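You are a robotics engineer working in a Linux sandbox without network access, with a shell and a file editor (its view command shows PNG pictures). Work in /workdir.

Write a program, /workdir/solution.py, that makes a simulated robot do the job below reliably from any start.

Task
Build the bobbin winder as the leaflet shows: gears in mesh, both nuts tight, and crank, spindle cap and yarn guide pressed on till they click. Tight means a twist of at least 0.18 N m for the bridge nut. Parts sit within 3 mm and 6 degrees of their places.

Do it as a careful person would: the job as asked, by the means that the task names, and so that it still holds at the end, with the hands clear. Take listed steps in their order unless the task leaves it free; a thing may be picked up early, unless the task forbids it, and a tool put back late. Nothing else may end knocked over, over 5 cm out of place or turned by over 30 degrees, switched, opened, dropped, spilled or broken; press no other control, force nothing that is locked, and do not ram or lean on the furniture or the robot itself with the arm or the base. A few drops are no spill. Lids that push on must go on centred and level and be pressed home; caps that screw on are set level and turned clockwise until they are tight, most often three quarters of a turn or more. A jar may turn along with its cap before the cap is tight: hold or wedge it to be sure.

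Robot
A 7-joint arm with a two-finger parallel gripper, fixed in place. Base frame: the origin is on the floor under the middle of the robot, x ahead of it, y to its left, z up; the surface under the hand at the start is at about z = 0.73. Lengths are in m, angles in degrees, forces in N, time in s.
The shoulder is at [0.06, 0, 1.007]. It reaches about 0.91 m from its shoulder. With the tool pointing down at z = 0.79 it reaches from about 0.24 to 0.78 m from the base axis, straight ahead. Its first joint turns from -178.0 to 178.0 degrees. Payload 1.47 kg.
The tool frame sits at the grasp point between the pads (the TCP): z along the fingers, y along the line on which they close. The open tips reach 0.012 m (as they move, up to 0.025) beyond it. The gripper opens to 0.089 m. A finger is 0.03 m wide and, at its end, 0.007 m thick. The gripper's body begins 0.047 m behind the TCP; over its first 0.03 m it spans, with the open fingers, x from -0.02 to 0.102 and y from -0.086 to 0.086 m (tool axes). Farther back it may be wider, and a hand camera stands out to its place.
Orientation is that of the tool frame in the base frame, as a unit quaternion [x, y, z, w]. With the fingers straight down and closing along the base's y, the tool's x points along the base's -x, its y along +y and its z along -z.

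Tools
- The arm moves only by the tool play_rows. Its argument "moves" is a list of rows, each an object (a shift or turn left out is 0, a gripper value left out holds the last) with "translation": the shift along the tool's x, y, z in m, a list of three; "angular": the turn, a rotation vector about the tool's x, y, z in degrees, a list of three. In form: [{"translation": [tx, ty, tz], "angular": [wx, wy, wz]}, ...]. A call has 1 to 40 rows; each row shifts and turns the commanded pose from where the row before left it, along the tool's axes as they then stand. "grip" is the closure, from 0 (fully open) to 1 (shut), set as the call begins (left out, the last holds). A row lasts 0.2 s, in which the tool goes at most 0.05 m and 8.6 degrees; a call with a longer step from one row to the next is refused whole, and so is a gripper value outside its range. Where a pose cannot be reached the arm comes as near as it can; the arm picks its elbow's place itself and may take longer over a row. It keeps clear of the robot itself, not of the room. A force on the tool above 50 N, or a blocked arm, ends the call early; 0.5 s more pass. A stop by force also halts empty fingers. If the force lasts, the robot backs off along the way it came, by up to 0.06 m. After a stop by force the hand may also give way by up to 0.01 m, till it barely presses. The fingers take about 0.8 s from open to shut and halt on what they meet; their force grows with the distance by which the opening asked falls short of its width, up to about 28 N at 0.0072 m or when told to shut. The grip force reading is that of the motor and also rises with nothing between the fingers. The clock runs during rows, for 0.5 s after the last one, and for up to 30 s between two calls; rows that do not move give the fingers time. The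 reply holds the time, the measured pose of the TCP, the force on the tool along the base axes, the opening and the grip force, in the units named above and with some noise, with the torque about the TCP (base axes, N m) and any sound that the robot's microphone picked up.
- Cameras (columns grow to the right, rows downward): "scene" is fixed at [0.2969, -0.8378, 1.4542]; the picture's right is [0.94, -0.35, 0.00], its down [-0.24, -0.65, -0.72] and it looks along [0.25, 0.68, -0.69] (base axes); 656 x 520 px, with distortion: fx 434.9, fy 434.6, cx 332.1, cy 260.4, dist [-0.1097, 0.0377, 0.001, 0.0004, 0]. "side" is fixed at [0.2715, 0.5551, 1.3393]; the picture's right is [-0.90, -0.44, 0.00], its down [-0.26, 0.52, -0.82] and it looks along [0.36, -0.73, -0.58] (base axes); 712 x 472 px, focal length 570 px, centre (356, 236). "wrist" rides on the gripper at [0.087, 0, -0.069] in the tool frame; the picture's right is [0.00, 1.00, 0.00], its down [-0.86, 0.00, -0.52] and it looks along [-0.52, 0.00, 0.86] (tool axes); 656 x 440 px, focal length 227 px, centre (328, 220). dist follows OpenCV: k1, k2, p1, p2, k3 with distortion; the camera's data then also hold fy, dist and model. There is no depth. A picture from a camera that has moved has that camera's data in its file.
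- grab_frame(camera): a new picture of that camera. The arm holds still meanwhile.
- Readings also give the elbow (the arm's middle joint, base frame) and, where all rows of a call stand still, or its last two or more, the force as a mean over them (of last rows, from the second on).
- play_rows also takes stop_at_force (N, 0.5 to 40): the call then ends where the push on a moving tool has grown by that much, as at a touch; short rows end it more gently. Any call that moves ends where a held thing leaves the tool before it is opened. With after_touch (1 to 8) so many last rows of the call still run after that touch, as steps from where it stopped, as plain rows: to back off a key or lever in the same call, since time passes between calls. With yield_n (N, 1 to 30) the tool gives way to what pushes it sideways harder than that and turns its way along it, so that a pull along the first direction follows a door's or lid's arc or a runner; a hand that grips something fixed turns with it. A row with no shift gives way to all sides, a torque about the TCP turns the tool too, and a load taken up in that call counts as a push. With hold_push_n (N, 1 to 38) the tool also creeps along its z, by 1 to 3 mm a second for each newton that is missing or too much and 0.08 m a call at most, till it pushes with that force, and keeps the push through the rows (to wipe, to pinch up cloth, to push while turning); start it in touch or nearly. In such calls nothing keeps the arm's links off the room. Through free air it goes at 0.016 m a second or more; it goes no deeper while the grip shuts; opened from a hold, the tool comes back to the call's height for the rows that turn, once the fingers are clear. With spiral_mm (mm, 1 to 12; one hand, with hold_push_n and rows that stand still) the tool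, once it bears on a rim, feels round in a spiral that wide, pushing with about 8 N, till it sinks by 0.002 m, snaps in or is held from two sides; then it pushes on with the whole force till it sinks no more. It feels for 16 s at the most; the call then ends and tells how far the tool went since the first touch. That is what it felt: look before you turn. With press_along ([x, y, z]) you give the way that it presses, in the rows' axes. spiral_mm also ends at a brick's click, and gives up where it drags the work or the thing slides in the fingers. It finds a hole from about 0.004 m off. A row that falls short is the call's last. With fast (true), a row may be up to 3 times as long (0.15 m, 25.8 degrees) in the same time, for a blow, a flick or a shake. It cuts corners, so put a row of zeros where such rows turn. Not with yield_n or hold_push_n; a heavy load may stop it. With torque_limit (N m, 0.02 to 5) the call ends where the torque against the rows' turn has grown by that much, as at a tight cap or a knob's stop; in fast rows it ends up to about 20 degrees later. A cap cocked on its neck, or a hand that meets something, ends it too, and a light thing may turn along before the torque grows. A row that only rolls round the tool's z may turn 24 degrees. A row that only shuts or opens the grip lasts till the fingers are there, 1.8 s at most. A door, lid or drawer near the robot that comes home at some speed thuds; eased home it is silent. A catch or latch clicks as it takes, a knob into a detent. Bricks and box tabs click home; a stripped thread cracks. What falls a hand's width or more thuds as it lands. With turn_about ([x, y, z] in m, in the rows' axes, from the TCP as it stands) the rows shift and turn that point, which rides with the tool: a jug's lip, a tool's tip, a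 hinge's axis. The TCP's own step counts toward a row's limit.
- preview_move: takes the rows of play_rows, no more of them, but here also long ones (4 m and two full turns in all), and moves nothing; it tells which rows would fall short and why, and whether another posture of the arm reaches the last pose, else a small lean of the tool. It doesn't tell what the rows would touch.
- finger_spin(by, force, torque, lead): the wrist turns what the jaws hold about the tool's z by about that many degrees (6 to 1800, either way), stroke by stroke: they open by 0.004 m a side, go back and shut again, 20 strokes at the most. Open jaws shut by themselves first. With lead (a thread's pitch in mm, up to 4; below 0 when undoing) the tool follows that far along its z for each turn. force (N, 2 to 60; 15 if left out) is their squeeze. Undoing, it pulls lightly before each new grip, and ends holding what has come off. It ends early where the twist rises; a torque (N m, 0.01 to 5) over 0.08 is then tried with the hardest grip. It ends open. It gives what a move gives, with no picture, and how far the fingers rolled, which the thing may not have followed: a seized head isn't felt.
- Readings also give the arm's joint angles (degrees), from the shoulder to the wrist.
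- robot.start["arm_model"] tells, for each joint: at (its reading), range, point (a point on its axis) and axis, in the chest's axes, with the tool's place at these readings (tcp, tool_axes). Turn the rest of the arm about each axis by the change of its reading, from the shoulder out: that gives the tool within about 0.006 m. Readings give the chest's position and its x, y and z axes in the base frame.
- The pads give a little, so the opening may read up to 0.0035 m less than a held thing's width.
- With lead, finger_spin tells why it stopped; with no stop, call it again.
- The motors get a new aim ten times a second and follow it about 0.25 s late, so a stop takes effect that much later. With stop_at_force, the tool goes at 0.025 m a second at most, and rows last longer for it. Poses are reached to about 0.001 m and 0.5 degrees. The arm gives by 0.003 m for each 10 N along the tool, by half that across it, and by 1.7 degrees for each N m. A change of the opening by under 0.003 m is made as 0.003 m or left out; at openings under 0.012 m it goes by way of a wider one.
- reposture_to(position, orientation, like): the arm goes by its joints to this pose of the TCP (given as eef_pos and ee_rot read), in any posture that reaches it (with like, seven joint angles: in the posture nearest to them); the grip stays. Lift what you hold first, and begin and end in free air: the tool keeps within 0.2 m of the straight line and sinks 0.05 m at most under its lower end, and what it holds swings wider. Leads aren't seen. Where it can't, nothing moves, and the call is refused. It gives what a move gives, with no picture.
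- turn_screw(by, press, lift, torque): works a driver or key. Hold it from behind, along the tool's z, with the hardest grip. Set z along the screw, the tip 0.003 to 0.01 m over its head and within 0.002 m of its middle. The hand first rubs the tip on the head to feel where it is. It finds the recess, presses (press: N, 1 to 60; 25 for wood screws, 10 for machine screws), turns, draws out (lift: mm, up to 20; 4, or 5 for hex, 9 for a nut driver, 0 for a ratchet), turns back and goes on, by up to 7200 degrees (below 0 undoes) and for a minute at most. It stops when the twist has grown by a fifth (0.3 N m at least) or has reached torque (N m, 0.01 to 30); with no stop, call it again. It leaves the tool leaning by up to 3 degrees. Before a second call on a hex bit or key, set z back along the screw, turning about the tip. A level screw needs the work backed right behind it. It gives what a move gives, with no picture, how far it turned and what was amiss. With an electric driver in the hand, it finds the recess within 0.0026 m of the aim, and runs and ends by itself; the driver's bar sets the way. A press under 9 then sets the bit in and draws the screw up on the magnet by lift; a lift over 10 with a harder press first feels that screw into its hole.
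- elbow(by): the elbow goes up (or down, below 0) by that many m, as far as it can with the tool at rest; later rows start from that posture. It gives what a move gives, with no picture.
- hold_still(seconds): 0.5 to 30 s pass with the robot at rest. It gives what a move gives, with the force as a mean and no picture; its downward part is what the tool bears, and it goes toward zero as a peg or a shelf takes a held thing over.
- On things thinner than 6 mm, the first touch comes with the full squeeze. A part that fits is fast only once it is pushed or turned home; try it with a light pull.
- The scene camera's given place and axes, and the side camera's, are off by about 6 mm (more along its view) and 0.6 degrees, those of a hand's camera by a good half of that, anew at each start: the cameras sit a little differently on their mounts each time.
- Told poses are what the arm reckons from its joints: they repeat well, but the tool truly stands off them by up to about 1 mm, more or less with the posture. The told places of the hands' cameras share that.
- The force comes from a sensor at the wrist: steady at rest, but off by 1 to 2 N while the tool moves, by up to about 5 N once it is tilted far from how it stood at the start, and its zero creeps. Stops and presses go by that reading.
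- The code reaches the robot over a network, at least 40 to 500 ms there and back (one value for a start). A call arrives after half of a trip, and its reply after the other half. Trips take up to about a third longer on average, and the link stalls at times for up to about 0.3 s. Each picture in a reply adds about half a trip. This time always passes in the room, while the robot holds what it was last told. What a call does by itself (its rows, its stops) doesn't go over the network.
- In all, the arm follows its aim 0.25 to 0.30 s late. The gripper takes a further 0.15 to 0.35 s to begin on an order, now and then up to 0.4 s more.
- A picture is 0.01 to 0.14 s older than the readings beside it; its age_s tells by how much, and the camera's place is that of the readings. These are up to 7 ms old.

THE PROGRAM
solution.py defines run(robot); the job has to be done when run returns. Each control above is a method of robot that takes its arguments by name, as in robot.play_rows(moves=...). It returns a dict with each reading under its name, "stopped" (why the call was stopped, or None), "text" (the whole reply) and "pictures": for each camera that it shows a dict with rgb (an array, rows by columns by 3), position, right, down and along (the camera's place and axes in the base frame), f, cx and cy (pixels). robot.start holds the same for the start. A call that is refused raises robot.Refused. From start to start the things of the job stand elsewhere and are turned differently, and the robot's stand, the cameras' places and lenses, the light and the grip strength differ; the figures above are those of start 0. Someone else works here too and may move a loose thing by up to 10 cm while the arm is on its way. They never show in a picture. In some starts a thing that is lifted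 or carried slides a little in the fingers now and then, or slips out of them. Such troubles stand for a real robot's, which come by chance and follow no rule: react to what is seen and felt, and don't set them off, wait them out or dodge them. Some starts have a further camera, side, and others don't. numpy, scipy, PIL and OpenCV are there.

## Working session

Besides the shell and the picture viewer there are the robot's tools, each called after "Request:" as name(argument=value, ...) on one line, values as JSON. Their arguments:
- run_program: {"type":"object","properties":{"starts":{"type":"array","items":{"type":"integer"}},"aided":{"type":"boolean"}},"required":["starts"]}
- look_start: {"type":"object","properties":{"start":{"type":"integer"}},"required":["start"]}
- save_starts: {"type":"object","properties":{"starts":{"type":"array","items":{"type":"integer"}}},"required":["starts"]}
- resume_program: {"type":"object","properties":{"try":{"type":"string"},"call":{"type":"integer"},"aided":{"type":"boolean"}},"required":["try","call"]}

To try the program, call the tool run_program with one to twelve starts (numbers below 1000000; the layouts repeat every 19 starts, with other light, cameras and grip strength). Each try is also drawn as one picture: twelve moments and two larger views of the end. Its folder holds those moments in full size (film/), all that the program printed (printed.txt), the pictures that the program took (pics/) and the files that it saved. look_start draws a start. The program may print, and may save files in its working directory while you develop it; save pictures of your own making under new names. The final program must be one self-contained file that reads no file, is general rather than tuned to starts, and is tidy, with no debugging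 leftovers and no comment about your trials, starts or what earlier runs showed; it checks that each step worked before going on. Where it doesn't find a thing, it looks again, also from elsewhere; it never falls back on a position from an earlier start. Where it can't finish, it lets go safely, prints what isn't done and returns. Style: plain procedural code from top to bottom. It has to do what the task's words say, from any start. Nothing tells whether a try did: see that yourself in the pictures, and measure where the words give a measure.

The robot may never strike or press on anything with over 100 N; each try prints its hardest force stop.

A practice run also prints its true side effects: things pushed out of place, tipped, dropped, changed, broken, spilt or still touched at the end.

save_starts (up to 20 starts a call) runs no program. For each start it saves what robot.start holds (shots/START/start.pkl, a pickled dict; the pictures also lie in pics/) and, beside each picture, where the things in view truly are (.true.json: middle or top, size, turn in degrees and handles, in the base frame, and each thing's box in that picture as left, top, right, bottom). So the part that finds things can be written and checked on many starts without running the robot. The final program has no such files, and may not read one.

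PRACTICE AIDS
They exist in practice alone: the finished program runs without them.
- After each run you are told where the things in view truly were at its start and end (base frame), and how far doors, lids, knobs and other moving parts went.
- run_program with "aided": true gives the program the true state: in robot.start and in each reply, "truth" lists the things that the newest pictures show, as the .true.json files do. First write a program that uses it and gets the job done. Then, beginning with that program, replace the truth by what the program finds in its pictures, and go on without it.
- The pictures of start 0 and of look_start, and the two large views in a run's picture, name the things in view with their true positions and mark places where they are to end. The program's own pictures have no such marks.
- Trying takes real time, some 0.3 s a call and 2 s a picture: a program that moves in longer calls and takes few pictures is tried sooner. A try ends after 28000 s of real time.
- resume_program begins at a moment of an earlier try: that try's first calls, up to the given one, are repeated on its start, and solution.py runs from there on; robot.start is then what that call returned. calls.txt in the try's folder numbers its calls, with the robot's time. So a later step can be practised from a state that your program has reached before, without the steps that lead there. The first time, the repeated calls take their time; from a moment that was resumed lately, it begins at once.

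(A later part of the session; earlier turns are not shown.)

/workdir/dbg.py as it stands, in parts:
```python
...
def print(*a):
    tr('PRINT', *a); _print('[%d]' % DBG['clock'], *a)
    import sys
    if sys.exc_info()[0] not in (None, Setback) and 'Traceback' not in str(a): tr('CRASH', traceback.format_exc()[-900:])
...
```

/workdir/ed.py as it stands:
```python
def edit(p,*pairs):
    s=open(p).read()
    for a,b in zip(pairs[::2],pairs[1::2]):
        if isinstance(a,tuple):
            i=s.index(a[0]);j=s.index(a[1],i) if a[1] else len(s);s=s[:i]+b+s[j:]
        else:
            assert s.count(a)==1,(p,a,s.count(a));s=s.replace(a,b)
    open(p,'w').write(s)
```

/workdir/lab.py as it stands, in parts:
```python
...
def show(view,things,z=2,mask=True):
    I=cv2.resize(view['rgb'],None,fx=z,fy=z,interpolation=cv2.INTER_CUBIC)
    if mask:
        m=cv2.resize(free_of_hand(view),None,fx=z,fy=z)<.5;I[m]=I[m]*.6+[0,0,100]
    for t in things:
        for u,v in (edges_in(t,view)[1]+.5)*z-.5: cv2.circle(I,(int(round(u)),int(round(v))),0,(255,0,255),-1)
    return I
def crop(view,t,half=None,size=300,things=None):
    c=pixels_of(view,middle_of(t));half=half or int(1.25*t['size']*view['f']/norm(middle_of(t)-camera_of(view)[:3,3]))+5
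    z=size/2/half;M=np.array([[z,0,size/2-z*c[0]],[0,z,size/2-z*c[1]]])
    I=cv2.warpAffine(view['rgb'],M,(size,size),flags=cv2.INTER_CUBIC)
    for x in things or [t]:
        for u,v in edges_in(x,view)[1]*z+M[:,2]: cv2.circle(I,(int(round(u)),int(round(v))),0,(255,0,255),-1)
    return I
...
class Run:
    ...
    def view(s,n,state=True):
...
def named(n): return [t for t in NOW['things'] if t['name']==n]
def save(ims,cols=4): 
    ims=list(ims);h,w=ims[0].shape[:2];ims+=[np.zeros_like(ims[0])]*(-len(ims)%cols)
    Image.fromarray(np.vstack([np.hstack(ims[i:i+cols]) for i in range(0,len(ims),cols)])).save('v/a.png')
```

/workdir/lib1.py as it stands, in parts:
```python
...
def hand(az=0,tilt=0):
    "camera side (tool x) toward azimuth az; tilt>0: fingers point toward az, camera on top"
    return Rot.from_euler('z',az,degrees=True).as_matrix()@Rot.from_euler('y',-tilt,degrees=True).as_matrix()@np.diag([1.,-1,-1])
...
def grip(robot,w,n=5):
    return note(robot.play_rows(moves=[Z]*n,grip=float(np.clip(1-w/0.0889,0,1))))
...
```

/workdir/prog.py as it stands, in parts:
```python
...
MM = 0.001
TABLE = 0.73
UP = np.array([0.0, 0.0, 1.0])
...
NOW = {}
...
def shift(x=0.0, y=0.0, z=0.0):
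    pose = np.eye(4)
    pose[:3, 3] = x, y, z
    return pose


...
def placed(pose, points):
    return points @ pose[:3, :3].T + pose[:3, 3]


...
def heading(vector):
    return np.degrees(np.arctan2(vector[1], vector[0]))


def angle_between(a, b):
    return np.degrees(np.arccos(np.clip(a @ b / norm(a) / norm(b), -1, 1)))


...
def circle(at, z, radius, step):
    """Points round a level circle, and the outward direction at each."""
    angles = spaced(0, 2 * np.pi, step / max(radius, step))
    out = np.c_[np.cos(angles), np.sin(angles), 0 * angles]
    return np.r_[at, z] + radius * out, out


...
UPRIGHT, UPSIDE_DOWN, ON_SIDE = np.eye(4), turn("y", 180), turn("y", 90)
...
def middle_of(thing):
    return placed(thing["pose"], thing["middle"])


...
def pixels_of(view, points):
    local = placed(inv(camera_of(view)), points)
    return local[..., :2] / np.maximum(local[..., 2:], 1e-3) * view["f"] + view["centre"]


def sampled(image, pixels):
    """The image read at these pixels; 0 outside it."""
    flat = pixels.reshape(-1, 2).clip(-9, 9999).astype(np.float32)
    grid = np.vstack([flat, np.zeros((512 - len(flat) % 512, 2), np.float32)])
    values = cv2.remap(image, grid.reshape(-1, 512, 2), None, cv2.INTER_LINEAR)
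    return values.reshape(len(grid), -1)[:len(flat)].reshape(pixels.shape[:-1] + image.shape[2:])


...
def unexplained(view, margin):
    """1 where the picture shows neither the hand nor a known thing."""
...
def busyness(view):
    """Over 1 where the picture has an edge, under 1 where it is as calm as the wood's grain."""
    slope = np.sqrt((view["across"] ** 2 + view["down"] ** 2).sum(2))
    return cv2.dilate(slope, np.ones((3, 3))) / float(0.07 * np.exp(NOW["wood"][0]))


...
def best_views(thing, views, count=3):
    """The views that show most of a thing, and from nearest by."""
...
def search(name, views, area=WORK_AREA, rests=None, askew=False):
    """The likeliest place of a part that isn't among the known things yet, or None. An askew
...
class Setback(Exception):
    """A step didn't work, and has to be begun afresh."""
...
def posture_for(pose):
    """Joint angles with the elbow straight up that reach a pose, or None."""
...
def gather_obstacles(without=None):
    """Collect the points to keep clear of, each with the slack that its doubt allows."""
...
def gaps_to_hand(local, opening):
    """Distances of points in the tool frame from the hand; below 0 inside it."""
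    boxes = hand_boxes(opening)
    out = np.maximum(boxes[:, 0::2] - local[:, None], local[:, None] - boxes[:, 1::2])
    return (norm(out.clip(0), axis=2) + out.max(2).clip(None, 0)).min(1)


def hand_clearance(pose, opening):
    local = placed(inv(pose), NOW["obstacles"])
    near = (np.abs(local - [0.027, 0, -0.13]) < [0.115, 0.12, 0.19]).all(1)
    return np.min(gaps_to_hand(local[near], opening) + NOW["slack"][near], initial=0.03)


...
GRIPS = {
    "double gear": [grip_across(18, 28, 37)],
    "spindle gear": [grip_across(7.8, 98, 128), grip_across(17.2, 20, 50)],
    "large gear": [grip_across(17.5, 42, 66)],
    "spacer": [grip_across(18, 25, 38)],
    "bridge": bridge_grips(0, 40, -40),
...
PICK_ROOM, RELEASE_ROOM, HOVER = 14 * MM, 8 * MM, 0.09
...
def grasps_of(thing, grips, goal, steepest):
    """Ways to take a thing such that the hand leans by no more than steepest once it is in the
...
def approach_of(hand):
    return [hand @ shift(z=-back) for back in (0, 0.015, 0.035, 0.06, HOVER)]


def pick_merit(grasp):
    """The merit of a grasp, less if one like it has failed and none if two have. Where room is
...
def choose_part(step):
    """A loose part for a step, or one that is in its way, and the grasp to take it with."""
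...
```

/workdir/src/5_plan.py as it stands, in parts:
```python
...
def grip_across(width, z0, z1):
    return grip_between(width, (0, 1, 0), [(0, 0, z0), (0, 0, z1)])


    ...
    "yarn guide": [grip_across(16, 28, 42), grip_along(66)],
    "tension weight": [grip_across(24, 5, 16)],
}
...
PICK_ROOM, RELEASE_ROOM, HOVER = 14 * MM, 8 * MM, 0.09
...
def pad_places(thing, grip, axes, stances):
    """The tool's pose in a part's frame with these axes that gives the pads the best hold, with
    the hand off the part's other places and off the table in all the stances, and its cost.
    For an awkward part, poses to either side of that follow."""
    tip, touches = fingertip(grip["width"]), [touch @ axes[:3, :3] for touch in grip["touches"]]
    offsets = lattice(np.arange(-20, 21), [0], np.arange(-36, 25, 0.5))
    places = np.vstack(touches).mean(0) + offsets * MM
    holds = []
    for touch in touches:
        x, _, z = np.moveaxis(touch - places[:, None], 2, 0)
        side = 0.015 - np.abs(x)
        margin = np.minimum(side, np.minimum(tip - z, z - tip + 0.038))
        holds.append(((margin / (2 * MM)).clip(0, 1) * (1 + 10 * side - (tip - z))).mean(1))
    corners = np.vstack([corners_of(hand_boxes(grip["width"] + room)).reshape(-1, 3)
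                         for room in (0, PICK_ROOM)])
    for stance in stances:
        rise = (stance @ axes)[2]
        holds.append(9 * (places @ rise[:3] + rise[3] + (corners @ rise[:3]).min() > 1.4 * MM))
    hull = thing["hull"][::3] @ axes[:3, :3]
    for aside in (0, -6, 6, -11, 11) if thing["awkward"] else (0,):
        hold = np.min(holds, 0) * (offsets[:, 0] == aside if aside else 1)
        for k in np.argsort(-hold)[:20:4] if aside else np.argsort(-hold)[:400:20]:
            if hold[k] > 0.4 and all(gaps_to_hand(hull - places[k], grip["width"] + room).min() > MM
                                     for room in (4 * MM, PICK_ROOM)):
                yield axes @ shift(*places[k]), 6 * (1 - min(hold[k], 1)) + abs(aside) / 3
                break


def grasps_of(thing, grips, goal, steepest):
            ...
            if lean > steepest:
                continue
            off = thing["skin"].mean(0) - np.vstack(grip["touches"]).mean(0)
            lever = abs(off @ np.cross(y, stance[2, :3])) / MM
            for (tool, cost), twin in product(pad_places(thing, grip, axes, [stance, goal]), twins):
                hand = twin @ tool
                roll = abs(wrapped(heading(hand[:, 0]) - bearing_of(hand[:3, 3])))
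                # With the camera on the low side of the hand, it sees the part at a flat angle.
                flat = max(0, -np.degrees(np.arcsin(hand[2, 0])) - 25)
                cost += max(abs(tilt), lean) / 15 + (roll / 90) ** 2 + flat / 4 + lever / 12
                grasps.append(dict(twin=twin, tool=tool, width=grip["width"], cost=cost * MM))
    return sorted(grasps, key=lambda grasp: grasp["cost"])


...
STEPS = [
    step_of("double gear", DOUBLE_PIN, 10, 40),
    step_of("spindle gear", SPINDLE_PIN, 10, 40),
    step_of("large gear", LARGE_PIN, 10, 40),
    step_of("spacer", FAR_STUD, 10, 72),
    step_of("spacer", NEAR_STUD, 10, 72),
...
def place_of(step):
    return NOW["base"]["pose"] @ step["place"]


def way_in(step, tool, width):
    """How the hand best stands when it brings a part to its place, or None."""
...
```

```bash
cd /workdir; grep -E "PRINT|SEARCH|TAKE_STOCK|CHOOSE|IS_THERE|BASE|MOVE_W" runs/030_start100/trace.txt | head -70 | cut -c1-200
```

```text
   0    0.0   TAKE_STOCK ['base', 'leaflet', 'bridge', 'large gear', 'double gear', 'spindle gear', 'crank', 'yarn guide', 'bobbin', 'spacer', 'spacer', 'drive collar', 'tension disc', 'nut', 'nut', '
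  28   31.6    SEARCH -> base 0.60 [0.5584 0.11   0.7657] up 0 askew False (4s)
  40   51.4    SEARCH -> leaflet 0.74 [0.854  0.1039 0.8609] up 28 askew False (16s)
  40   51.4    SEARCH -> bridge 0.87 [0.6824 0.038  0.735 ] up 0 askew False (8s)
  40   51.4    SEARCH -> large gear 0.67 [0.4253 0.1564 0.7685] up 0 askew False (6s)
  40   51.4    SEARCH -> double gear 0.65 [0.6879 0.3467 0.7485] up 0 askew False (5s)
  40   51.4    SEARCH -> spindle gear 0.55 [0.4676 0.4012 0.8005] up 0 askew False (9s)
  40   51.4    SEARCH -> crank 0.55 [ 0.7324 -0.2841  0.7411] up 90 askew False (13s)
  40   51.4    SEARCH -> yarn guide 0.71 [ 0.3851 -0.0602  0.7385] up 89 askew False (10s)
  40   51.4    SEARCH -> bobbin 0.79 [ 0.6311 -0.1614  0.763 ] up 0 askew False (7s)
  40   51.4    SEARCH -> spacer 0.83 [0.7182 0.191  0.749 ] up 0 askew False (6s)
  40   51.4    SEARCH -> spacer 0.71 [0.7119 0.4734 0.749 ] up 0 askew False (6s)
  40   51.4    SEARCH -> drive collar 0.83 [0.4595 0.035  0.736 ] up 0 askew False (6s)
  40   51.4    SEARCH -> tension disc 0.76 [ 0.5173 -0.0932  0.7345] up 0 askew False (6s)
  40   51.4    SEARCH -> nut 0.81 [ 0.5295 -0.2458  0.736 ] up 0 askew False (6s)
  40   51.4    SEARCH -> nut 0.77 [ 0.6984 -0.2072  0.736 ] up 0 askew False (7s)
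  40   51.4    SEARCH -> tension weight 0.65 [ 0.4695 -0.1587  0.739 ] up 0 askew False (6s)
  40   51.4    SEARCH -> spindle cap 0.74 [ 0.4184 -0.1166  0.739 ] up 0 askew False (4s)
  40   51.4   TAKE_STOCK -> ([], [2.8, -1.8, -6.2, 0.1, -0.2, 0.1]) (176s)
  40   51.4   CHOOSE_PART -> (array([0.6879, 0.3467, 0.7485]), 'az -95 tilt -55', 0.032, array([0.3483, 0.35  ])) (22s)
  44   88.9   IS_THERE -> double gear True 0.49 err [-0.4  5.   0.5] tilt 0 (0s)
  44   88.9   IS_THERE -> spacer True 0.62 err [ 0.9 12.1  0. ] tilt 0 (0s)
  46   91.2   IS_THERE -> double gear False 0.32 err [-0.4  5.   0.5] tilt 0 (0s)
  46   91.2   IS_THERE -> spacer False 0.31 err [ 0.9 12.1  0. ] tilt 0 (0s)
  46   91.2   PRINT Beginning again: something is no longer where it was.
  48   94.9   TAKE_STOCK ['double gear', 'spacer']
  77  130.9    BASE_AS_SEEN -> True gain -0.00  (0s)
  77  130.9    IS_THERE -> bridge True 0.88 err [-0.5 -0.3  0. ] tilt 0 (0s)
  77  130.9    IS_THERE -> large gear True 0.63 err [-0.9 -0.5  0.5] tilt 0 (0s)
  77  130.9    IS_THERE -> spindle gear True 0.56 err [-1.  -1.1  0.5] tilt 0 (0s)
  77  130.9    IS_THERE -> crank True 0.56 err [-0.8  1.5  0.1] tilt 90 (0s)
  77  130.9    IS_THERE -> yarn guide True 0.78 err [-1.3  0.4  0.5] tilt 89 (0s)
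  77  130.9    IS_THERE -> bobbin True 0.81 err [-1.3  1.4  0. ] tilt 0 (0s)
  77  130.9    IS_THERE -> spacer True 0.84 err [-1.  -0.3  0. ] tilt 0 (0s)
  77  130.9    IS_THERE -> drive collar True 0.80 err [-0.8  0.2  0. ] tilt 0 (0s)
  77  130.9    IS_THERE -> tension disc True 0.79 err [-1.   0.   0.5] tilt 0 (0s)
  77  130.9    IS_THERE -> nut True 0.76 err [-1.4  0.2  0. ] tilt 0 (0s)
  77  130.9    IS_THERE -> nut True 0.79 err [-1.7  1.2  0. ] tilt 0 (0s)
  77  130.9    IS_THERE -> tension weight True 0.63 err [-0.2  0.6  0. ] tilt 0 (0s)
  77  130.9    IS_THERE -> spindle cap True 0.75 err [-1.4  0.8  0. ] tilt 0 (0s)
  86  144.4    SEARCH -> double gear 0.69 [0.6878 0.3469 0.7485] up 0 askew False (3s)
  86  144.4    SEARCH -> spacer 0.72 [0.7127 0.4737 0.749 ] up 0 askew False (1s)
  86  144.4   TAKE_STOCK -> ([], [2.8, -1.8, -6.2, 0.1, -0.2, 0.1]) (47s)
  86  144.4   CHOOSE_PART -> (array([0.6878, 0.3469, 0.7485]), 'az -104 tilt -54', 0.032, array([0.3483, 0.35  ])) (7s)
  90  160.7   IS_THERE -> double gear True 0.48 err [0.  5.7 0.5] tilt 0 (0s)
  90  160.7   IS_THERE -> spacer True 0.59 err [ 1.5 10.8  0. ] tilt 0 (0s)
  92  163.2   IS_THERE -> double gear False 0.32 err [0.  5.7 0.5] tilt 0 (0s)
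  92  163.2   IS_THERE -> spacer False 0.16 err [ 1.5 10.8  0. ] tilt 0 (0s)
  92  163.2   PRINT Beginning again: something is no longer where it was.
  95  168.1   TAKE_STOCK ['double gear', 'spacer']
 124  204.2    BASE_AS_SEEN -> True gain 0.00  (0s)
 124  204.2    IS_THERE -> bridge True 0.87 err [-0.9 -0.4  0. ] tilt 0 (0s)
 124  204.2    IS_THERE -> large gear True 0.64 err [-1.3 -0.3  0.5] tilt 0 (0s)
 124  204.2    IS_THERE -> spindle gear True 0.57 err [-0.7 -0.6  0.5] tilt 0 (0s)
 124  204.2    IS_THERE -> crank True 0.56 err [-1.6  1.1  0.1] tilt 90 (0s)
 124  204.2    IS_THERE -> yarn guide True 0.74 err [-1.1  0.1  0.5] tilt 89 (0s)
 124  204.2    IS_THERE -> bobbin True 0.81 err [-1.1  1.   0. ] tilt 0 (0s)
 124  204.2    IS_THERE -> spacer True 0.84 err [-1.1 -0.4  0. ] tilt 0 (0s)
 124  204.2    IS_THERE -> drive collar True 0.81 err [-1.1 -0.2  0. ] tilt 0 (0s)
 124  204.2    IS_THERE -> tension disc True 0.79 err [-1.1  0.3  0.5] tilt 0 (0s)
 124  204.2    IS_THERE -> nut True 0.81 err [-1.2  0.3  0. ] tilt 0 (0s)
 124  204.2    IS_THERE -> nut True 0.79 err [-1.6  1.3  0. ] tilt 0 (0s)
 124  204.2    IS_THERE -> tension weight True 0.62 err [0.  0.3 0. ] tilt 0 (0s)
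 124  204.2    IS_THERE -> spindle cap True 0.78 err [-1.4  0.2  0. ] tilt 0 (0s)
 133  216.0    SEARCH -> double gear 0.69 [0.6877 0.3471 0.7485] up 0 askew False (2s)
 133  216.0    SEARCH -> spacer 0.73 [0.7122 0.4738 0.749 ] up 0 askew False (1s)
 133  216.0   TAKE_STOCK -> ([], [2.8, -1.8, -6.2, 0.1, -0.2, 0.1]) (43s)
 133  216.0   CHOOSE_PART -> (array([0.6877, 0.3471, 0.7485]), 'az -92 tilt -54', 0.032, array([0.3483, 0.35  ])) (6s)
 137  230.7   IS_THERE -> double gear True 0.45 err [-1.   5.3  0.5] tilt 0 (0s)
 137  230.7   IS_THERE -> spacer True 0.71 err [ 0.3 12.5  0. ] tilt 0 (0s)
```

```bash
cd /workdir && grep -E "PRINT|SEARCH|TAKE_STOCK|CHOOSE|IS_THERE|BASE|MOVE_W|DO_STEP|LOOK.*err|SET_DOWN|THREAD" runs/030_start111/trace.txt | sed -n '/DO_STEP tension weight/,$p' | cut -c1-200; for d in runs/030_*; do grep -h -E "MOVE_WINDER|FOLLOW_BASE" $d/trace.txt | cut -c1-100; done
```

```text
 748 1460.4  DO_STEP tension weight
 748 1460.4   CHOOSE_PART -> (array([ 0.5196, -0.3026,  0.739 ]), 'az -29 tilt 0', 0.038, False) (2s)
 752 1467.1   IS_THERE -> tension weight True 0.73 err [-0.9  0.   0. ] tilt 0 (0s)
 755 1470.9   IS_THERE -> tension weight True 0.77 err [-1.1 -0.1  0. ] tilt 0 (0s)
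 760 1481.2   THREAD_ON 
 760 1481.2   PRINT Beginning again: there is no room to bring the tension weight in.
 761 1482.9    SET_DOWN 
 766 1493.0   TAKE_STOCK ['tension weight']
 795 1531.7    BASE_AS_SEEN -> True gain 0.01  (0s)
 807 1550.0    SEARCH -> tension weight 0.68 [ 0.5267 -0.3107  0.739 ] up 0 askew False (1s)
 807 1550.0   TAKE_STOCK -> ([], [1.0, 0.8, -2.5, -0.5, 0.2, 0.3]) (32s)
 807 1550.0   CHOOSE_PART -> (array([ 0.5267, -0.3107,  0.739 ]), 'az -29 tilt 0', 0.038, False) (2s)
 811 1560.3   IS_THERE -> tension weight True 0.73 err [-0.7 -0.1  0. ] tilt 0 (0s)
 813 1562.7   IS_THERE -> tension weight True 0.77 err [-1.2 -0.1  0. ] tilt 0 (0s)
 816 1570.5   THREAD_ON 
 816 1570.5   PRINT Beginning again: there is no room to bring the tension weight in.
 817 1572.2    SET_DOWN 
 822 1582.7   TAKE_STOCK ['tension weight']
 851 1623.7    BASE_AS_SEEN -> True gain -0.01  (0s)
 863 1642.0    SEARCH -> tension weight 0.70 [ 0.527  -0.3096  0.739 ] up 0 askew False (1s)
 863 1642.0   TAKE_STOCK -> ([], [1.0, 0.8, -2.5, -0.5, 0.2, 0.3]) (31s)
 863 1642.0   CHOOSE_PART -> (array([ 0.527 , -0.3096,  0.739 ]), 'az -29 tilt 0', 0.038, False) (2s)
 867 1652.7   IS_THERE -> tension weight True 0.71 err [-0.5 -0.5  0. ] tilt 0 (0s)
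 869 1655.2   IS_THERE -> tension weight True 0.72 err [-0.8 -0.2  0. ] tilt 0 (0s)
 872 1663.1   THREAD_ON 
 876 1668.1    LOOK -> (137, 'err [-0.9 -0.7 -0. ] tilt 0') (1s)
 882 1679.1   BASE_AS_SEEN -> True gain 0.02 err [ 0.4  0.2 -0.3] tilt 0 (0s)
 882 1679.1  DO_STEP -> True (130s)
 885 1684.7  PRINT The bobbin winder is built.
 640 1379.9   FOLLOW_BASE -> True err [ 1.   0.4 -0.3] tilt 0 (11s)
 285  485.8    FOLLOW_BASE -> True err [ 0.9 -0.7 -0.3] tilt 0 (13s)
 699 1256.5   FOLLOW_BASE -> True err [ 0.9 -0.7 -0.3] tilt 0 (11s)
 777 1383.2   FOLLOW_BASE -> True err [ 0.9 -0.7 -0.3] tilt 0 (9s)
 147  280.4   FOLLOW_BASE -> True err [-0.6  0.2 -0.3] tilt 0 (18s)
 735 1434.3    FOLLOW_BASE -> True err [ 0.4  0.2 -0.3] tilt 0 (11s)
 510  922.0   FOLLOW_BASE -> True err [ 0.4 -0.3 -0.3] tilt 0 (12s)
 845 1492.2    MOVE_WINDER [-0.9 -0.6  0. ]
 845 1492.2   FOLLOW_BASE -> True err [-0.4 -0.9 -0.3] tilt 0 (10s)
 885 1554.2    FOLLOW_BASE -> True err [-0.4 -0.9 -0.3] tilt 0 (11s)
 298  601.5    MOVE_WINDER [ 1.  -0.7  0. ]
 298  601.5   FOLLOW_BASE -> True err [ 1.2 -0.3 -0.3] tilt 0 (14s)
 675 1329.8   FOLLOW_BASE -> True err [ 1.2 -0.3 -0.3] tilt 0 (12s)
```

```bash
cd /workdir && export OMP_NUM_THREADS=1 OPENBLAS_NUM_THREADS=1 && python - <<'E'
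from t15 import *
def hd(h): return '%d/%d' % (heading(h[:, 0]), round(angle_between(h[:3, 2], -UP) * np.sign(h[2, 0] + 1e-9)))
R=Run('030_start100');ns=[e['n'] for e in R.V];print(ns[:18]);V=[R.view(n) for n in ns[13:15]];R.view(ns[13]);t=named('double gear')[0]
gather_obstacles(t);G=grasps_of(t,GRIPS['double gear'],UPRIGHT,56)
from collections import Counter
print(Counter(round(angle_between((g['twin']@g['tool'])[:3,2],-UP)*np.sign((g['twin']@g['tool'])[2,0]+1e-9)) for g in G))
ok=[(round((m-g['cost'])*1e3,1),round(m*1e3,1),hd(g['twin']@g['tool'])) for g in G for m in [pick_merit(g)] if m is not None];print(sorted(ok)[::-1])
for g in G[:60:6]:
    h=g['twin']@g['tool'];print(hd(h),round(hand_clearance(h,.032)*1e3,1),posture_for(h) is not None,posture_for(h@shift(z=-HOVER)) is not None)
save([show(v,NOW['things'],z=1) for v in V],2)
E
grep -h "CHOOSE" runs/0*_start24/trace.txt runs/0*_start43/trace.txt runs/0*_start34/trace.txt 2>/dev/null | head -5; ls runs | grep -E "start(5|24|43|62|15|34|53|72)$"
```

```text
[4, 7, 10, 13, 16, 19, 22, 25, 28, 31, 34, 37, 40, 44, 46, 53, 56, 59]
Counter({0: 48, -55: 48})
[(np.float64(-3.4), np.float64(10.3), '-95/-55'), (np.float64(-3.4), np.float64(10.3), '-95/-55'), (np.float64(-5.8), np.float64(9.2), '-170/-55'), (np.float64(-5.8), np.float64(9.2), '-170/-55'), (np.float64(-6.0), np.float64(7.5), '144/-55'), (np.float64(-6.0), np.float64(7.5), '144/-55'), (np.float64(-7.4), np.float64(6.8), '-110/-55'), (np.float64(-7.4), np.float64(6.8), '-110/-55')]
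24/0 30.0 True False
54/0 30.0 True False
-20/0 29.9 True False
99/0 29.6 True False
-65/0 30.0 True False
144/0 30.0 True False
-110/0 30.0 True False
-170/0 30.0 True False
24/-55 30.0 False False
54/-55 25.6 False False
  40   60.1   CHOOSE_PART -> (array([0.6886, 0.3478, 0.7485]), 'az 141 tilt -54', 0.032, array([0.3483, 0.35  ])) (169s)
  60  124.5   CHOOSE_PART -> (array([0.3483, 0.3505, 0.7485]), 'az 50 tilt 0', 0.032, False) (1s)
  82  161.9   CHOOSE_PART -> (array([0.4676, 0.4018, 0.8005]), 'az 37 tilt 0', 0.022, False) (0s)
 103  195.8   CHOOSE_PART -> (array([0.4266, 0.1556, 0.7685]), 'az 17 tilt 0', 0.032, False) (0s)
 124  232.3   CHOOSE_PART -> (array([0.7227, 0.184 , 0.749 ]), 'az 15 tilt 0', 0.032, False) (2s)
016_start24
019_start24
021_start24
022_start24
023_start24
024_start34
025_start43
```

View /workdir/v/a.png

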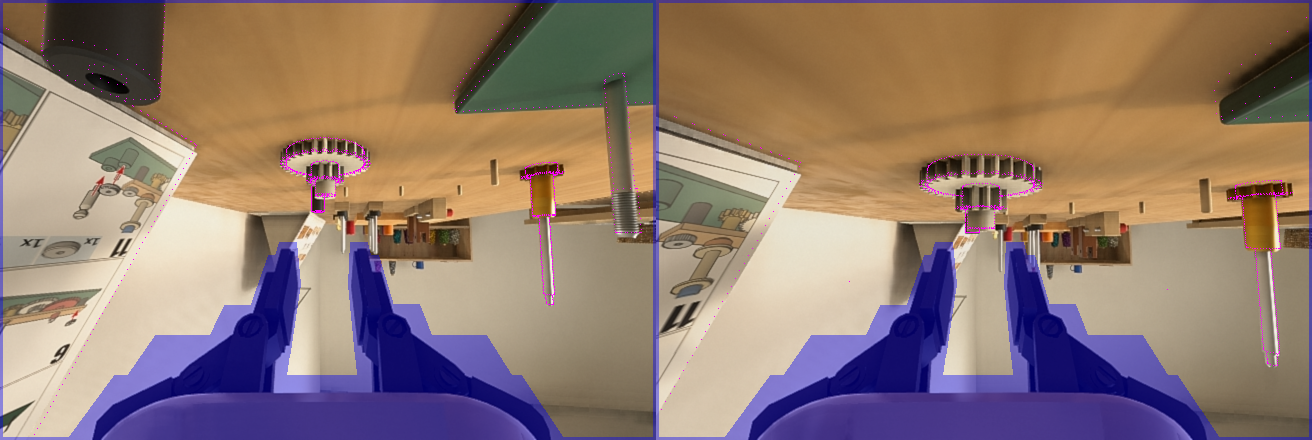

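```bash
cd /workdir && export OMP_NUM_THREADS=1 OPENBLAS_NUM_THREADS=1 && python - <<'E'
import glob,re,numpy as np
from collections import defaultdict
S=defaultdict(list)
for d in sorted(glob.glob('runs/02[4-9]_*')+glob.glob('runs/03*')):
    try: L=open(d+'/trace.txt').read().split('\n')
    except: continue
    for i,l in enumerate(L):
        m=re.search(r"CHOOSE_PART -> .*'az (-?\d+) tilt (-?\d+)'",l)
        if not m: continue
        E=[];first=False
        for x in L[i+1:i+40]:
            if 'PRINT' in x or 'FEEL_WAY' in x: break
            if 'LOOK' in x: first=True
            k=re.search(r"IS_THERE -> ([a-z ]+) (True|False) ([\d.]+) err \[(.*?)\]",x)
            if k and first:
                first=False;e=np.array([float(v) for v in k.group(4).split()]);E.append((k.group(1),float(k.group(3)),np.hypot(*e[:2])))
        if len(E)==2 and E[1][2]<15: S[(int(round(int(m.group(2))/5)*5))].append((E[1][2],E[1][1],E[1][0],d[5:]))
for k in sorted(S):
    a=np.array([x[0] for x in S[k]]);print(k,len(a),'err',np.percentile(a,[50,90,100]).round(1),'min rating',min(x[1] for x in S[k]),[(x[2],x[3],round(float(x[0]),1)) for x in sorted(S[k])[-2:]])
E
```

```text
-55 21 err [4.2 5.3 5.7] min rating 0.16 [('double gear', '030_start100', 5.4), ('double gear', '030_start100', 5.7)]
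-45 3 err [5.9 6.6 6.8] min rating 0.18 [('spindle gear', '027_start59', 5.9), ('bobbin', '027_start60', 6.8)]
-35 22 err [1.4 2.7 3.5] min rating 0.46 [('yarn guide', '029_start75', 3.3), ('crank', '027_start60', 3.5)]
-25 1 err [0.9 0.9 0.9] min rating 0.57 [('double gear', '027_start57', 0.9)]
-15 7 err [1.4 1.6 1.7] min rating 0.55 [('yarn guide', '024_start34', 1.6), ('bridge', '024_start32', 1.7)]
-10 1 err [0.8 0.8 0.8] min rating 0.64 [('nut', '028_start64', 0.8)]
0 477 err [0.9 1.7 6.9] min rating 0.44 [('spindle cap', '028_start71', 5.6), ('spindle cap', '028_start71', 6.9)]
5 5 err [2.  3.  3.2] min rating 0.55 [('crank', '028_start57', 2.7), ('spindle cap', '028_start57', 3.2)]
10 4 err [1.1 1.5 1.7] min rating 0.66 [('double gear', '027_start60', 1.1), ('nut', '028_start77', 1.7)]
15 27 err [1.  1.7 2.2] min rating 0.54 [('spindle gear', '024_start32', 1.9), ('crank', '028_start57', 2.2)]
25 16 err [0.9 2.1 2.4] min rating 0.52 [('bobbin', '028_start71', 2.3), ('crank', '028_start71', 2.4)]
30 1 err [0.4 0.4 0.4] min rating 0.87 [('bridge', '027_start59', 0.4)]
35 13 err [0.9 1.5 2. ] min rating 0.5 [('nut', '030_start112', 1.5), ('nut', '030_start112', 2.0)]
45 27 err [0.7 1.4 2.4] min rating 0.61 [('bobbin', '024_start35', 1.6), ('yarn guide', '030_start107', 2.4)]
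50 1 err [2.6 2.6 2.6] min rating 0.66 [('crank', '028_start71', 2.6)]
55 21 err [1.1 2.1 3.8] min rating 0.49 [('crank', '028_start57', 2.1), ('crank', '030_start107', 3.8)]
```

```bash
cd /workdir && export OMP_NUM_THREADS=1 OPENBLAS_NUM_THREADS=1 && python - <<'E'
from ed import edit
edit('src/5_plan.py',
'''        for k in np.argsort(-hold)[:20:4] if aside else np.argsort(-hold)[:400:20]:
            if hold[k] > 0.4 and all(gaps_to_hand(hull - places[k], grip["width"] + room).min() > MM
                                     for room in (4 * MM, PICK_ROOM)):
''','''        good = np.argsort(-hold)[:np.sum(hold > 0.4)]
        for k in good[::1 + len(good) // (6 if aside else 50)]:
            if all(gaps_to_hand(hull - places[k], grip["width"] + room).min() > MM
                   for room in (4 * MM, PICK_ROOM)):
''',
'''                flat = max(0, -np.degrees(np.arcsin(hand[2, 0])) - 25)
                cost += max(abs(tilt), lean) / 15 + (roll / 90) ** 2 + flat / 4 + lever / 12
                grasps.append(dict(twin=twin, tool=tool, width=grip["width"], cost=cost * MM))
''','''                flat = max(0, -np.degrees(np.arcsin(hand[2, 0])) - 25)
                cost += max(abs(tilt), lean) / 15 + (roll / 90) ** 2 + flat / 4 + lever / 12
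                if flat < 15:
                    grasps.append(dict(twin=twin, tool=tool, width=grip["width"], cost=cost * MM))
''',
'"tension weight": [grip_across(24, 5, 16)]','"tension weight": [grip_across(24, 7.5, 16)]')
E
cat > t26.py <<'E'
# planning regression on recorded first surveys (with clutter): python t26.py k n [layouts]
from t15 import *
import lab
def hd(h): return '%d/%d' % (heading(h[:, 0]), round(angle_between(h[:3, 2], -UP) * np.sign(h[2, 0] + 1e-9)))
best={}
for d in sorted(glob.glob('runs/02[4-9]_*')+glob.glob('runs/03*')):
    if os.path.exists(d+'/log.pkl') and 'CHOOSE_PART' in open(d+'/trace.txt').read() and not d.startswith('runs/029'): best[int(d.split('start')[1])%19]=d
def stock(): raise Setback('stock')
def pc(t): raise Setback('push')
lab.take_stock=stock;lab.push_clear=pc
for s in ([int(x) for x in sys.argv[3:]] or range(19))[int(sys.argv[1])::int(sys.argv[2])]:
    if s not in best: print(s,'none');continue
    R=Run(best[s]);R.view(R.V[13]['n']);NOW['in doubt']=False;out=[];t0=time.time()
    for t in NOW['things']: t['fitted']=t['name'] in('base','leaflet')
    for step in STEPS:
        try:
            for hop in range(5):
                t,g=choose_part(step)
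                if 'down' not in g: break
                out.append('%s%s:%d@%s>%s'%(t['name'][:5],'!'*t['awkward'],g['width']*1e3,hd(g['twin']@g['tool']),hd(g['down']@g['tool'])));t['pose']=g['down'];t['awkward']=False
            if step['name'] in('yarn guide',): out.append('%s@%s'%(t['name'][:4],hd(g['twin']@g['tool'])))
            gather_obstacles(t);w=way_in(step,g['tool'],g['width']);c=min(hand_clearance(shift(z=r)@w['hand'],g['width']+RELEASE_ROOM) for r in (0,.01,.02,.04))
            if c<.0045: out.append('[%s %.1f]'%(t['name'],c*1e3))
            t.update(pose=place_of(step),fitted=True)
        except Setback as e: out.append('!!%s %s'%(step['name'],e))
    print(s,*out,'%.0fs'%(time.time()-t0),flush=True)
E
time (python t26.py 0 2 & python t26.py 1 2; wait)
```

```text
0 spind:7@4/35>-29/35 [spacer 4.0] crank:65@-68/0>15/0 crank:65@15/-35>-55/55 yarn@-68/45 34s
1 [spacer 4.0] [bridge 3.5] nut:26@-14/35>-30/35 crank:65@-110/55>-85/-35 bobbi:40@-29/35>-105/35 yarn@-51/-35 38s
2 [spacer 4.0] crank:65@21/0>45/0 crank:65@45/-35>49/55 drive:30@-30/35>-120/35 bobbi:40@-45/25>-15/25 yarn@75/55 31s
3 [spacer 4.0] space:18@29/15>15/15 crank:65@-21/0>-30/0 crank:65@-30/55>49/-35 tensi:32@-14/15>-45/15 !!yarn guide push !!tension weight stock 31s
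5 doubl:18@24/15>15/15 space:18@45/35>59/35 crank:65@-54/15>0/15 crank:65@0/55>-40/-35 yarn@1/-35 29s
4 none
6 doubl:18@53/45>59/45 [spacer 4.0] nut:26@-29/15>-45/15 crank:65@-1/0>-30/0 crank:65@-30/-35>-25/55 yarn :66@-12/15>-45/15 yarn@-135/45 45s
7 spind:7@32/45>59/45 [spacer 4.0] crank:65@58/55>-40/-35 yarn@10/45 tensi:24@-29/25>-74/25 43s
8 [spacer 4.0] space:18@30/15>15/15 crank:65@-56/25>-30/25 crank:65@-30/-35>-25/55 spind:22@-45/15>-45/15 tensi:32@-30/25>-90/25 yarn :66@-94/0>-30/0 yarn@-120/55 34s
10 crank:65@-101/25>-14/25 crank:65@-14/-35>-55/55 bobbi:40@-30/25>-74/25 yarn@-120/45 23s
9 spind:7@20/45>59/45 [spacer 4.0] crank:65@-80/55>-100/-35 yarn :66@-101/0>-30/0 yarn@-120/45 38s
11 large:17@37/35>-15/35 [spacer 4.0] space:18@45/25>15/25 crank:65@-17/0>45/0 crank:65@45/-35>49/55 spind:22@15/35>-30/35 yarn@-71/45 40s
12 large:17@17/25>15/25 [spacer 4.0] crank:65@3/55>-100/-35 bobbi:40@-29/35>-30/35 yarn :16@-37/15>-75/15 yarn@104/45 55s
14 [spacer 4.0] crank:16@23/15>29/15 crank:65@-60/-35>-10/55 yarn :66@-108/0>-30/0 yarn@-120/55 19s
13 spind:7@17/15>44/15 [spacer 4.0] crank:65@-106/0>-30/0 crank:65@-30/55>-40/-35 tensi:32@-15/35>-29/35 yarn@83/55 32s
16 [spacer 4.0] [bridge 3.7] crank:65@38/0>-45/0 crank:65@-45/-35>-40/55 bobbi:40@-45/45>-45/45 tensi:32@-14/15>-45/15 yarn@48/55 41s
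15 doubl:18@23/35>44/35 [spacer 4.0] nut:26@15/45>-45/45 crank:65@31/-35>-25/55 bobbi:40@-29/15>-45/15 yarn :16@-53/-15>44/-15 yarn@44/55 50s
18 large:17@31/15>44/15 [spacer 4.0] crank:65@-81/-15>29/-15 crank:65@-150/55>-40/-35 drive:30@0/35>-29/35 yarn@-19/-35 28s
17 doubl:18@28/15>15/15 spind:17@22/25>-15/25 [spacer 4.0] nut:26@-14/35>-45/35 crank:65@3/15>29/15 crank:65@-150/55>-70/-35 yarn@-103/45 48s
real	5m48.344s
user	10m54.948s
sys	0m1.208s
```

```bash
cd /workdir && export OMP_NUM_THREADS=1 OPENBLAS_NUM_THREADS=1 && python - <<'E'
from t15 import *
def hd(h): return '%d/%d' % (heading(h[:, 0]), round(angle_between(h[:3, 2], -UP) * np.sign(h[2, 0] + 1e-9)))
print([d for d in sorted(glob.glob('runs/0*')) if int(d.split('start')[1])%19 in (3,4)])
R=Run('027_start60');V=[R.view(e['n']) for e in R.V[:9]];R.view(R.V[13]['n']);t=named('yarn guide')[0];print(middle_of(t),t['pose'][:3,2],norm((middle_of(t)-NOW['shoulder'])[:2]))
print([(x['name'],middle_of(x)[:2].round(3)) for x in NOW['things'] if norm(middle_of(x)-middle_of(t))<.2])
order=[s['name'] for s in STEPS];NOW['things']=[x for x in NOW['things'] if x['name'] in('base','leaflet','yarn guide','tension weight')]
C=NOW['clutter'];n=C[norm((C-middle_of(t))[:,:2],axis=1)<.15];print(len(n),n.min(0) if len(n) else 0,n.max(0) if len(n) else 0)
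gather_obstacles(t)
for st in t['rests']:
    G=grasps_of(t,GRIPS['yarn guide'],st,56)
    for g in G:
        h=g['twin']@g['tool'];print(hd(h),round(g['width'],3),pick_merit(g),[round(hand_clearance(p,g['width']+.014)*1e3,1) for p in approach_of(h)],posture_for(h) is not None,posture_for(h@shift(z=-HOVER)) is not None)
save([crop(v,t,half=100,size=400) for v in best_views(t,V)[:2]],2)
E
```

```text
['runs/016_start22', 'runs/016_start23', 'runs/019_start22', 'runs/019_start23', 'runs/020_start23', 'runs/025_start41', 'runs/025_start42', 'runs/026_start60', 'runs/027_start60']
[ 0.8628 -0.3055  0.7385] [-0.9253  0.3787  0.0175] 0.8588489812870167
[('yarn guide', array([ 0.863, -0.305])), ('tension disc', array([ 0.745, -0.27 ]))]
4379 [ 0.773 -0.336  0.734] [ 0.959 -0.231  0.848]
-22/0 0.016 None [np.float64(-2.6), np.float64(-0.9), np.float64(-0.9), np.float64(6.1), np.float64(30.0)] False False
67/0 0.066 None [np.float64(-10.1), np.float64(-10.1), np.float64(-10.1), np.float64(-10.1), np.float64(-10.1)] False False
-22/-15 0.016 None [np.float64(-4.1), np.float64(-0.9), np.float64(-0.9), np.float64(6.7), np.float64(30.0)] False False
-22/15 0.016 None [np.float64(-4.3), np.float64(-2.2), np.float64(-2.2), np.float64(5.7), np.float64(26.7)] False False
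-112/0 0.066 None [np.float64(1.8), np.float64(4.1), np.float64(9.5), np.float64(20.3), np.float64(30.0)] False False
-22/-25 0.016 None [np.float64(-2.4), np.float64(-0.9), np.float64(-0.9), np.float64(10.3), np.float64(30.0)] False False
-22/25 0.016 None [np.float64(-4.4), np.float64(-2.2), np.float64(-2.2), np.float64(6.7), np.float64(25.7)] False True
67/-15 0.066 None [np.float64(-9.3), np.float64(-9.8), np.float64(-9.8), np.float64(-9.8), np.float64(-9.8)] False False
67/15 0.066 None [np.float64(0.3), np.float64(8.3), np.float64(16.3), np.float64(23.3), np.float64(30.0)] False False
-112/-15 0.066 None [np.float64(0.3), np.float64(8.3), np.float64(16.3), np.float64(30.0), np.float64(30.0)] False False
-112/15 0.066 None [np.float64(-2.6), np.float64(1.5), np.float64(0.4), np.float64(-4.7), np.float64(-8.1)] False False
67/-25 0.066 None [np.float64(-33.5), np.float64(-33.5), np.float64(-33.5), np.float64(-33.5), np.float64(-33.5)] False False
67/25 0.066 None [np.float64(-0.1), np.float64(9.2), np.float64(19.6), np.float64(30.0), np.float64(30.0)] False False
-112/-25 0.066 None [np.float64(-0.1), np.float64(9.2), np.float64(19.6), np.float64(30.0), np.float64(30.0)] False False
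-112/25 0.066 None [np.float64(-33.5), np.float64(-33.5), np.float64(-33.5), np.float64(-33.5), np.float64(-33.5)] False False
67/35 0.066 None [np.float64(-0.0), np.float64(11.3), np.float64(25.0), np.float64(30.0), np.float64(30.0)] False False
-112/35 0.066 None [np.float64(-37.7), np.float64(-37.7), np.float64(-37.7), np.float64(-37.9), np.float64(-37.9)] False False
-22/35 0.016 None [np.float64(-8.5), np.float64(-5.4), np.float64(-2.2), np.float64(4.0), np.float64(21.4)] False True
157/0 0.016 None [np.float64(-2.6), np.float64(-0.9), np.float64(-0.9), np.float64(6.1), np.float64(30.0)] False False
67/45 0.066 None [np.float64(3.8), np.float64(16.6), np.float64(30.0), np.float64(30.0), np.float64(30.0)] False False
-112/45 0.066 None [np.float64(-38.0), np.float64(-38.0), np.float64(-38.0), np.float64(-38.0), np.float64(-37.9)] False False
-22/45 0.016 None [np.float64(-8.6), np.float64(-3.8), np.float64(-3.0), np.float64(2.5), np.float64(13.2)] True True
67/55 0.066 None [np.float64(7.2), np.float64(21.5), np.float64(30.0), np.float64(30.0), np.float64(30.0)] False False
-112/55 0.066 None [np.float64(-37.8), np.float64(-37.8), np.float64(-37.0), np.float64(-37.0), np.float64(-31.7)] False False
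-22/55 0.016 None [np.float64(-7.2), np.float64(-6.6), np.float64(-3.6), np.float64(-2.0), np.float64(12.7)] False True
157/-15 0.016 None [np.float64(-4.3), np.float64(-2.2), np.float64(-2.2), np.float64(5.7), np.float64(26.7)] False False
157/15 0.016 None [np.float64(-4.1), np.float64(-0.9), np.float64(-0.9), np.float64(6.7), np.float64(30.0)] False False
157/25 0.016 None [np.float64(-2.4), np.float64(-0.9), np.float64(-0.9), np.float64(10.3), np.float64(30.0)] False False
67/-35 0.066 None [np.float64(-37.7), np.float64(-37.7), np.float64(-37.7), np.float64(-37.9), np.float64(-37.9)] False False
157/-25 0.016 None [np.float64(-4.4), np.float64(-2.2), np.float64(-2.2), np.float64(6.7), np.float64(25.7)] False False
-112/-35 0.066 None [np.float64(-0.0), np.float64(11.3), np.float64(25.0), np.float64(30.0), np.float64(30.0)] False False
-22/-35 0.016 None [np.float64(-0.9), np.float64(-0.9), np.float64(3.4), np.float64(14.8), np.float64(30.0)] False False
157/35 0.016 None [np.float64(-0.9), np.float64(-0.9), np.float64(3.4), np.float64(14.8), np.float64(30.0)] False False
157/45 0.016 None [np.float64(-1.5), np.float64(-1.5), np.float64(2.5), np.float64(12.3), np.float64(30.0)] False False
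157/55 0.016 None [np.float64(-4.9), np.float64(-3.0), np.float64(-3.0), np.float64(6.1), np.float64(24.5)] False False
157/-35 0.016 None [np.float64(-8.5), np.float64(-5.4), np.float64(-2.2), np.float64(4.0), np.float64(21.4)] False False
```

```bash
cd /workdir && export OMP_NUM_THREADS=1 OPENBLAS_NUM_THREADS=1 && python - <<'E'
from t15 import *
ims=[]
for d in ('027_start60',):
    R=Run(d);V=[R.view(e['n']) for e in R.V[:9]];R.view(R.V[13]['n']);t=named('yarn guide')[0]
    C=NOW['clutter'];n=C[norm((C-middle_of(t))[:,:2],axis=1)<.2]
    for v in best_views(t,V)[:2]:
        ims.append(crop(v,t,half=130,size=520))
    I=np.full((520,520,3),255,np.uint8);m=middle_of(t)
    P=lambda p:(int(260-(p[1]-m[1])*1300),int(260-(p[0]-m[0])*1300))
    for p in n[np.argsort(n[:,2])]: h=int((p[2]-TABLE)*2000);cv2.circle(I,P(p),2,(h,200-h//2,255-h),-1)
    for x in NOW['things']:
        for p in placed(x['pose'],x['rim']): cv2.circle(I,P(p),0,(0,0,0),-1)
    ims.append(I);print(middle_of(named('leaflet')[0]),middle_of(NOW['base']))
save(ims,3)
E
```

```text
[ 0.8518 -0.0018  0.8609] [0.5621 0.0102 0.7657]
```

View /workdir/v/a.png

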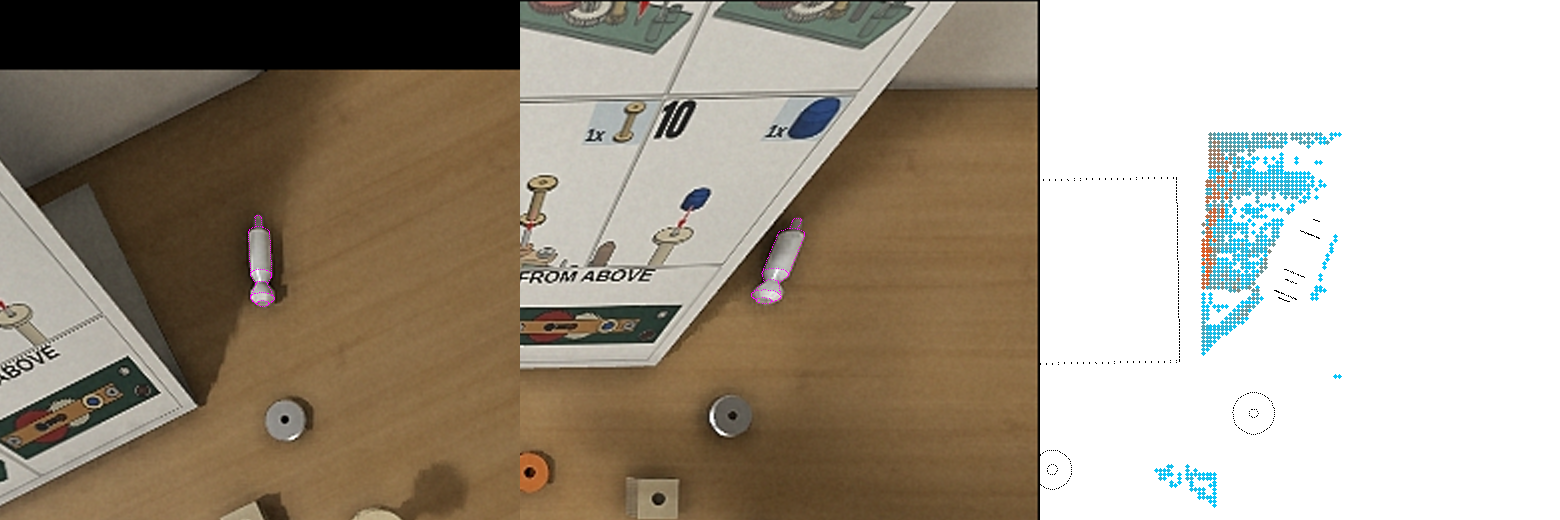

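```bash
cd /workdir && export OMP_NUM_THREADS=1 OPENBLAS_NUM_THREADS=1 && cat > t27.py <<'E'
from t15 import *
def plot(C,size=330):
    I=np.full((size//2+30,size,3),255,np.uint8)
    P=lambda p:(int(size/2-p[1]*size/1.7),int(I.shape[0]-(p[0]-.15)*size/1.7))
    for p in C[np.argsort(C[:,2])]: h=min(255,int((p[2]-TABLE)*4000));I[P(p)[::-1]]=(h,200-h*3//4,255-h)
    for x in NOW['things']:
        for p in placed(x['pose'],x['rim']): cv2.circle(I,P(p),0,(0,0,0),-1)
    return I
if __name__=='__main__':
  ims=[]
  for d in sys.argv[1:]:
    R=Run(d);V=[R.view(e['n']) for e in R.V[:13]];R.view(R.V[13]['n']);C=NOW['clutter'];low=C[C[:,2]<TABLE+.005];T=[]
    for v in V:
        px=pixels_of(v,low);ok=(sampled(unexplained(v,5),px)>.9)&(sampled(busyness(v),px)<1);T.append(sampled(v['tones'],px)[ok]-NOW['wood'])
    T=np.vstack(T);T=T[T[:,0]<-.5];print(d,len(C),len(T),*[np.percentile(T[:,k],[2,10,50,90,98]).round(2) for k in range(3)] if len(T) else '')
    ims.append(plot(C,600))
  save(ims,3)
E
python t27.py 027_start60 030_start100 030_start102 030_start107 030_start109 030_start113 030_start101 030_start112 030_start111
```

```text
027_start60 14471 1785 [-0.89 -0.79 -0.74 -0.68 -0.6 ] [-0.01  0.    0.02  0.04  0.06] [-0.12 -0.11 -0.07 -0.04 -0.02]
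030_start100 17894 137 [-1.1  -0.77 -0.63 -0.52 -0.51] [-0.06 -0.06  0.17  0.18  0.19] [-0.18 -0.17 -0.07  0.37  0.39]
030_start102 16316 420 [-1.21 -0.9  -0.73 -0.61 -0.57] [-0.06 -0.04  0.15  0.18  0.19] [-0.15 -0.13 -0.08  0.36  0.41]
030_start107 60620 488 [-1.23 -1.08 -0.8  -0.53 -0.51] [-0.06 -0.04  0.14  0.18  0.19] [-0.25 -0.23 -0.11  0.28  0.39]
030_start109 3779 1 [-0.56 -0.56 -0.56 -0.56 -0.56] [0.02 0.02 0.02 0.02 0.02] [0.07 0.07 0.07 0.07 0.07]
030_start113 18837 275 [-1.07 -0.84 -0.7  -0.59 -0.54] [-0.08 -0.05  0.14  0.18  0.19] [-0.2  -0.17 -0.11  0.26  0.44]
030_start101 22982 205 [-1.06 -0.83 -0.69 -0.62 -0.56] [-0.08 -0.07  0.15  0.17  0.18] [-0.15 -0.14 -0.11  0.4   0.42]
030_start112 38064 778 [-1.3  -1.12 -0.66 -0.53 -0.51] [-0.02  0.01  0.09  0.18  0.21] [-0.34 -0.31 -0.09  0.02  0.23]
030_start111 20352 367 [-1.04 -0.95 -0.78 -0.59 -0.53] [-0.07 -0.06  0.13  0.16  0.17] [-0.18 -0.15 -0.06  0.36  0.42]
```

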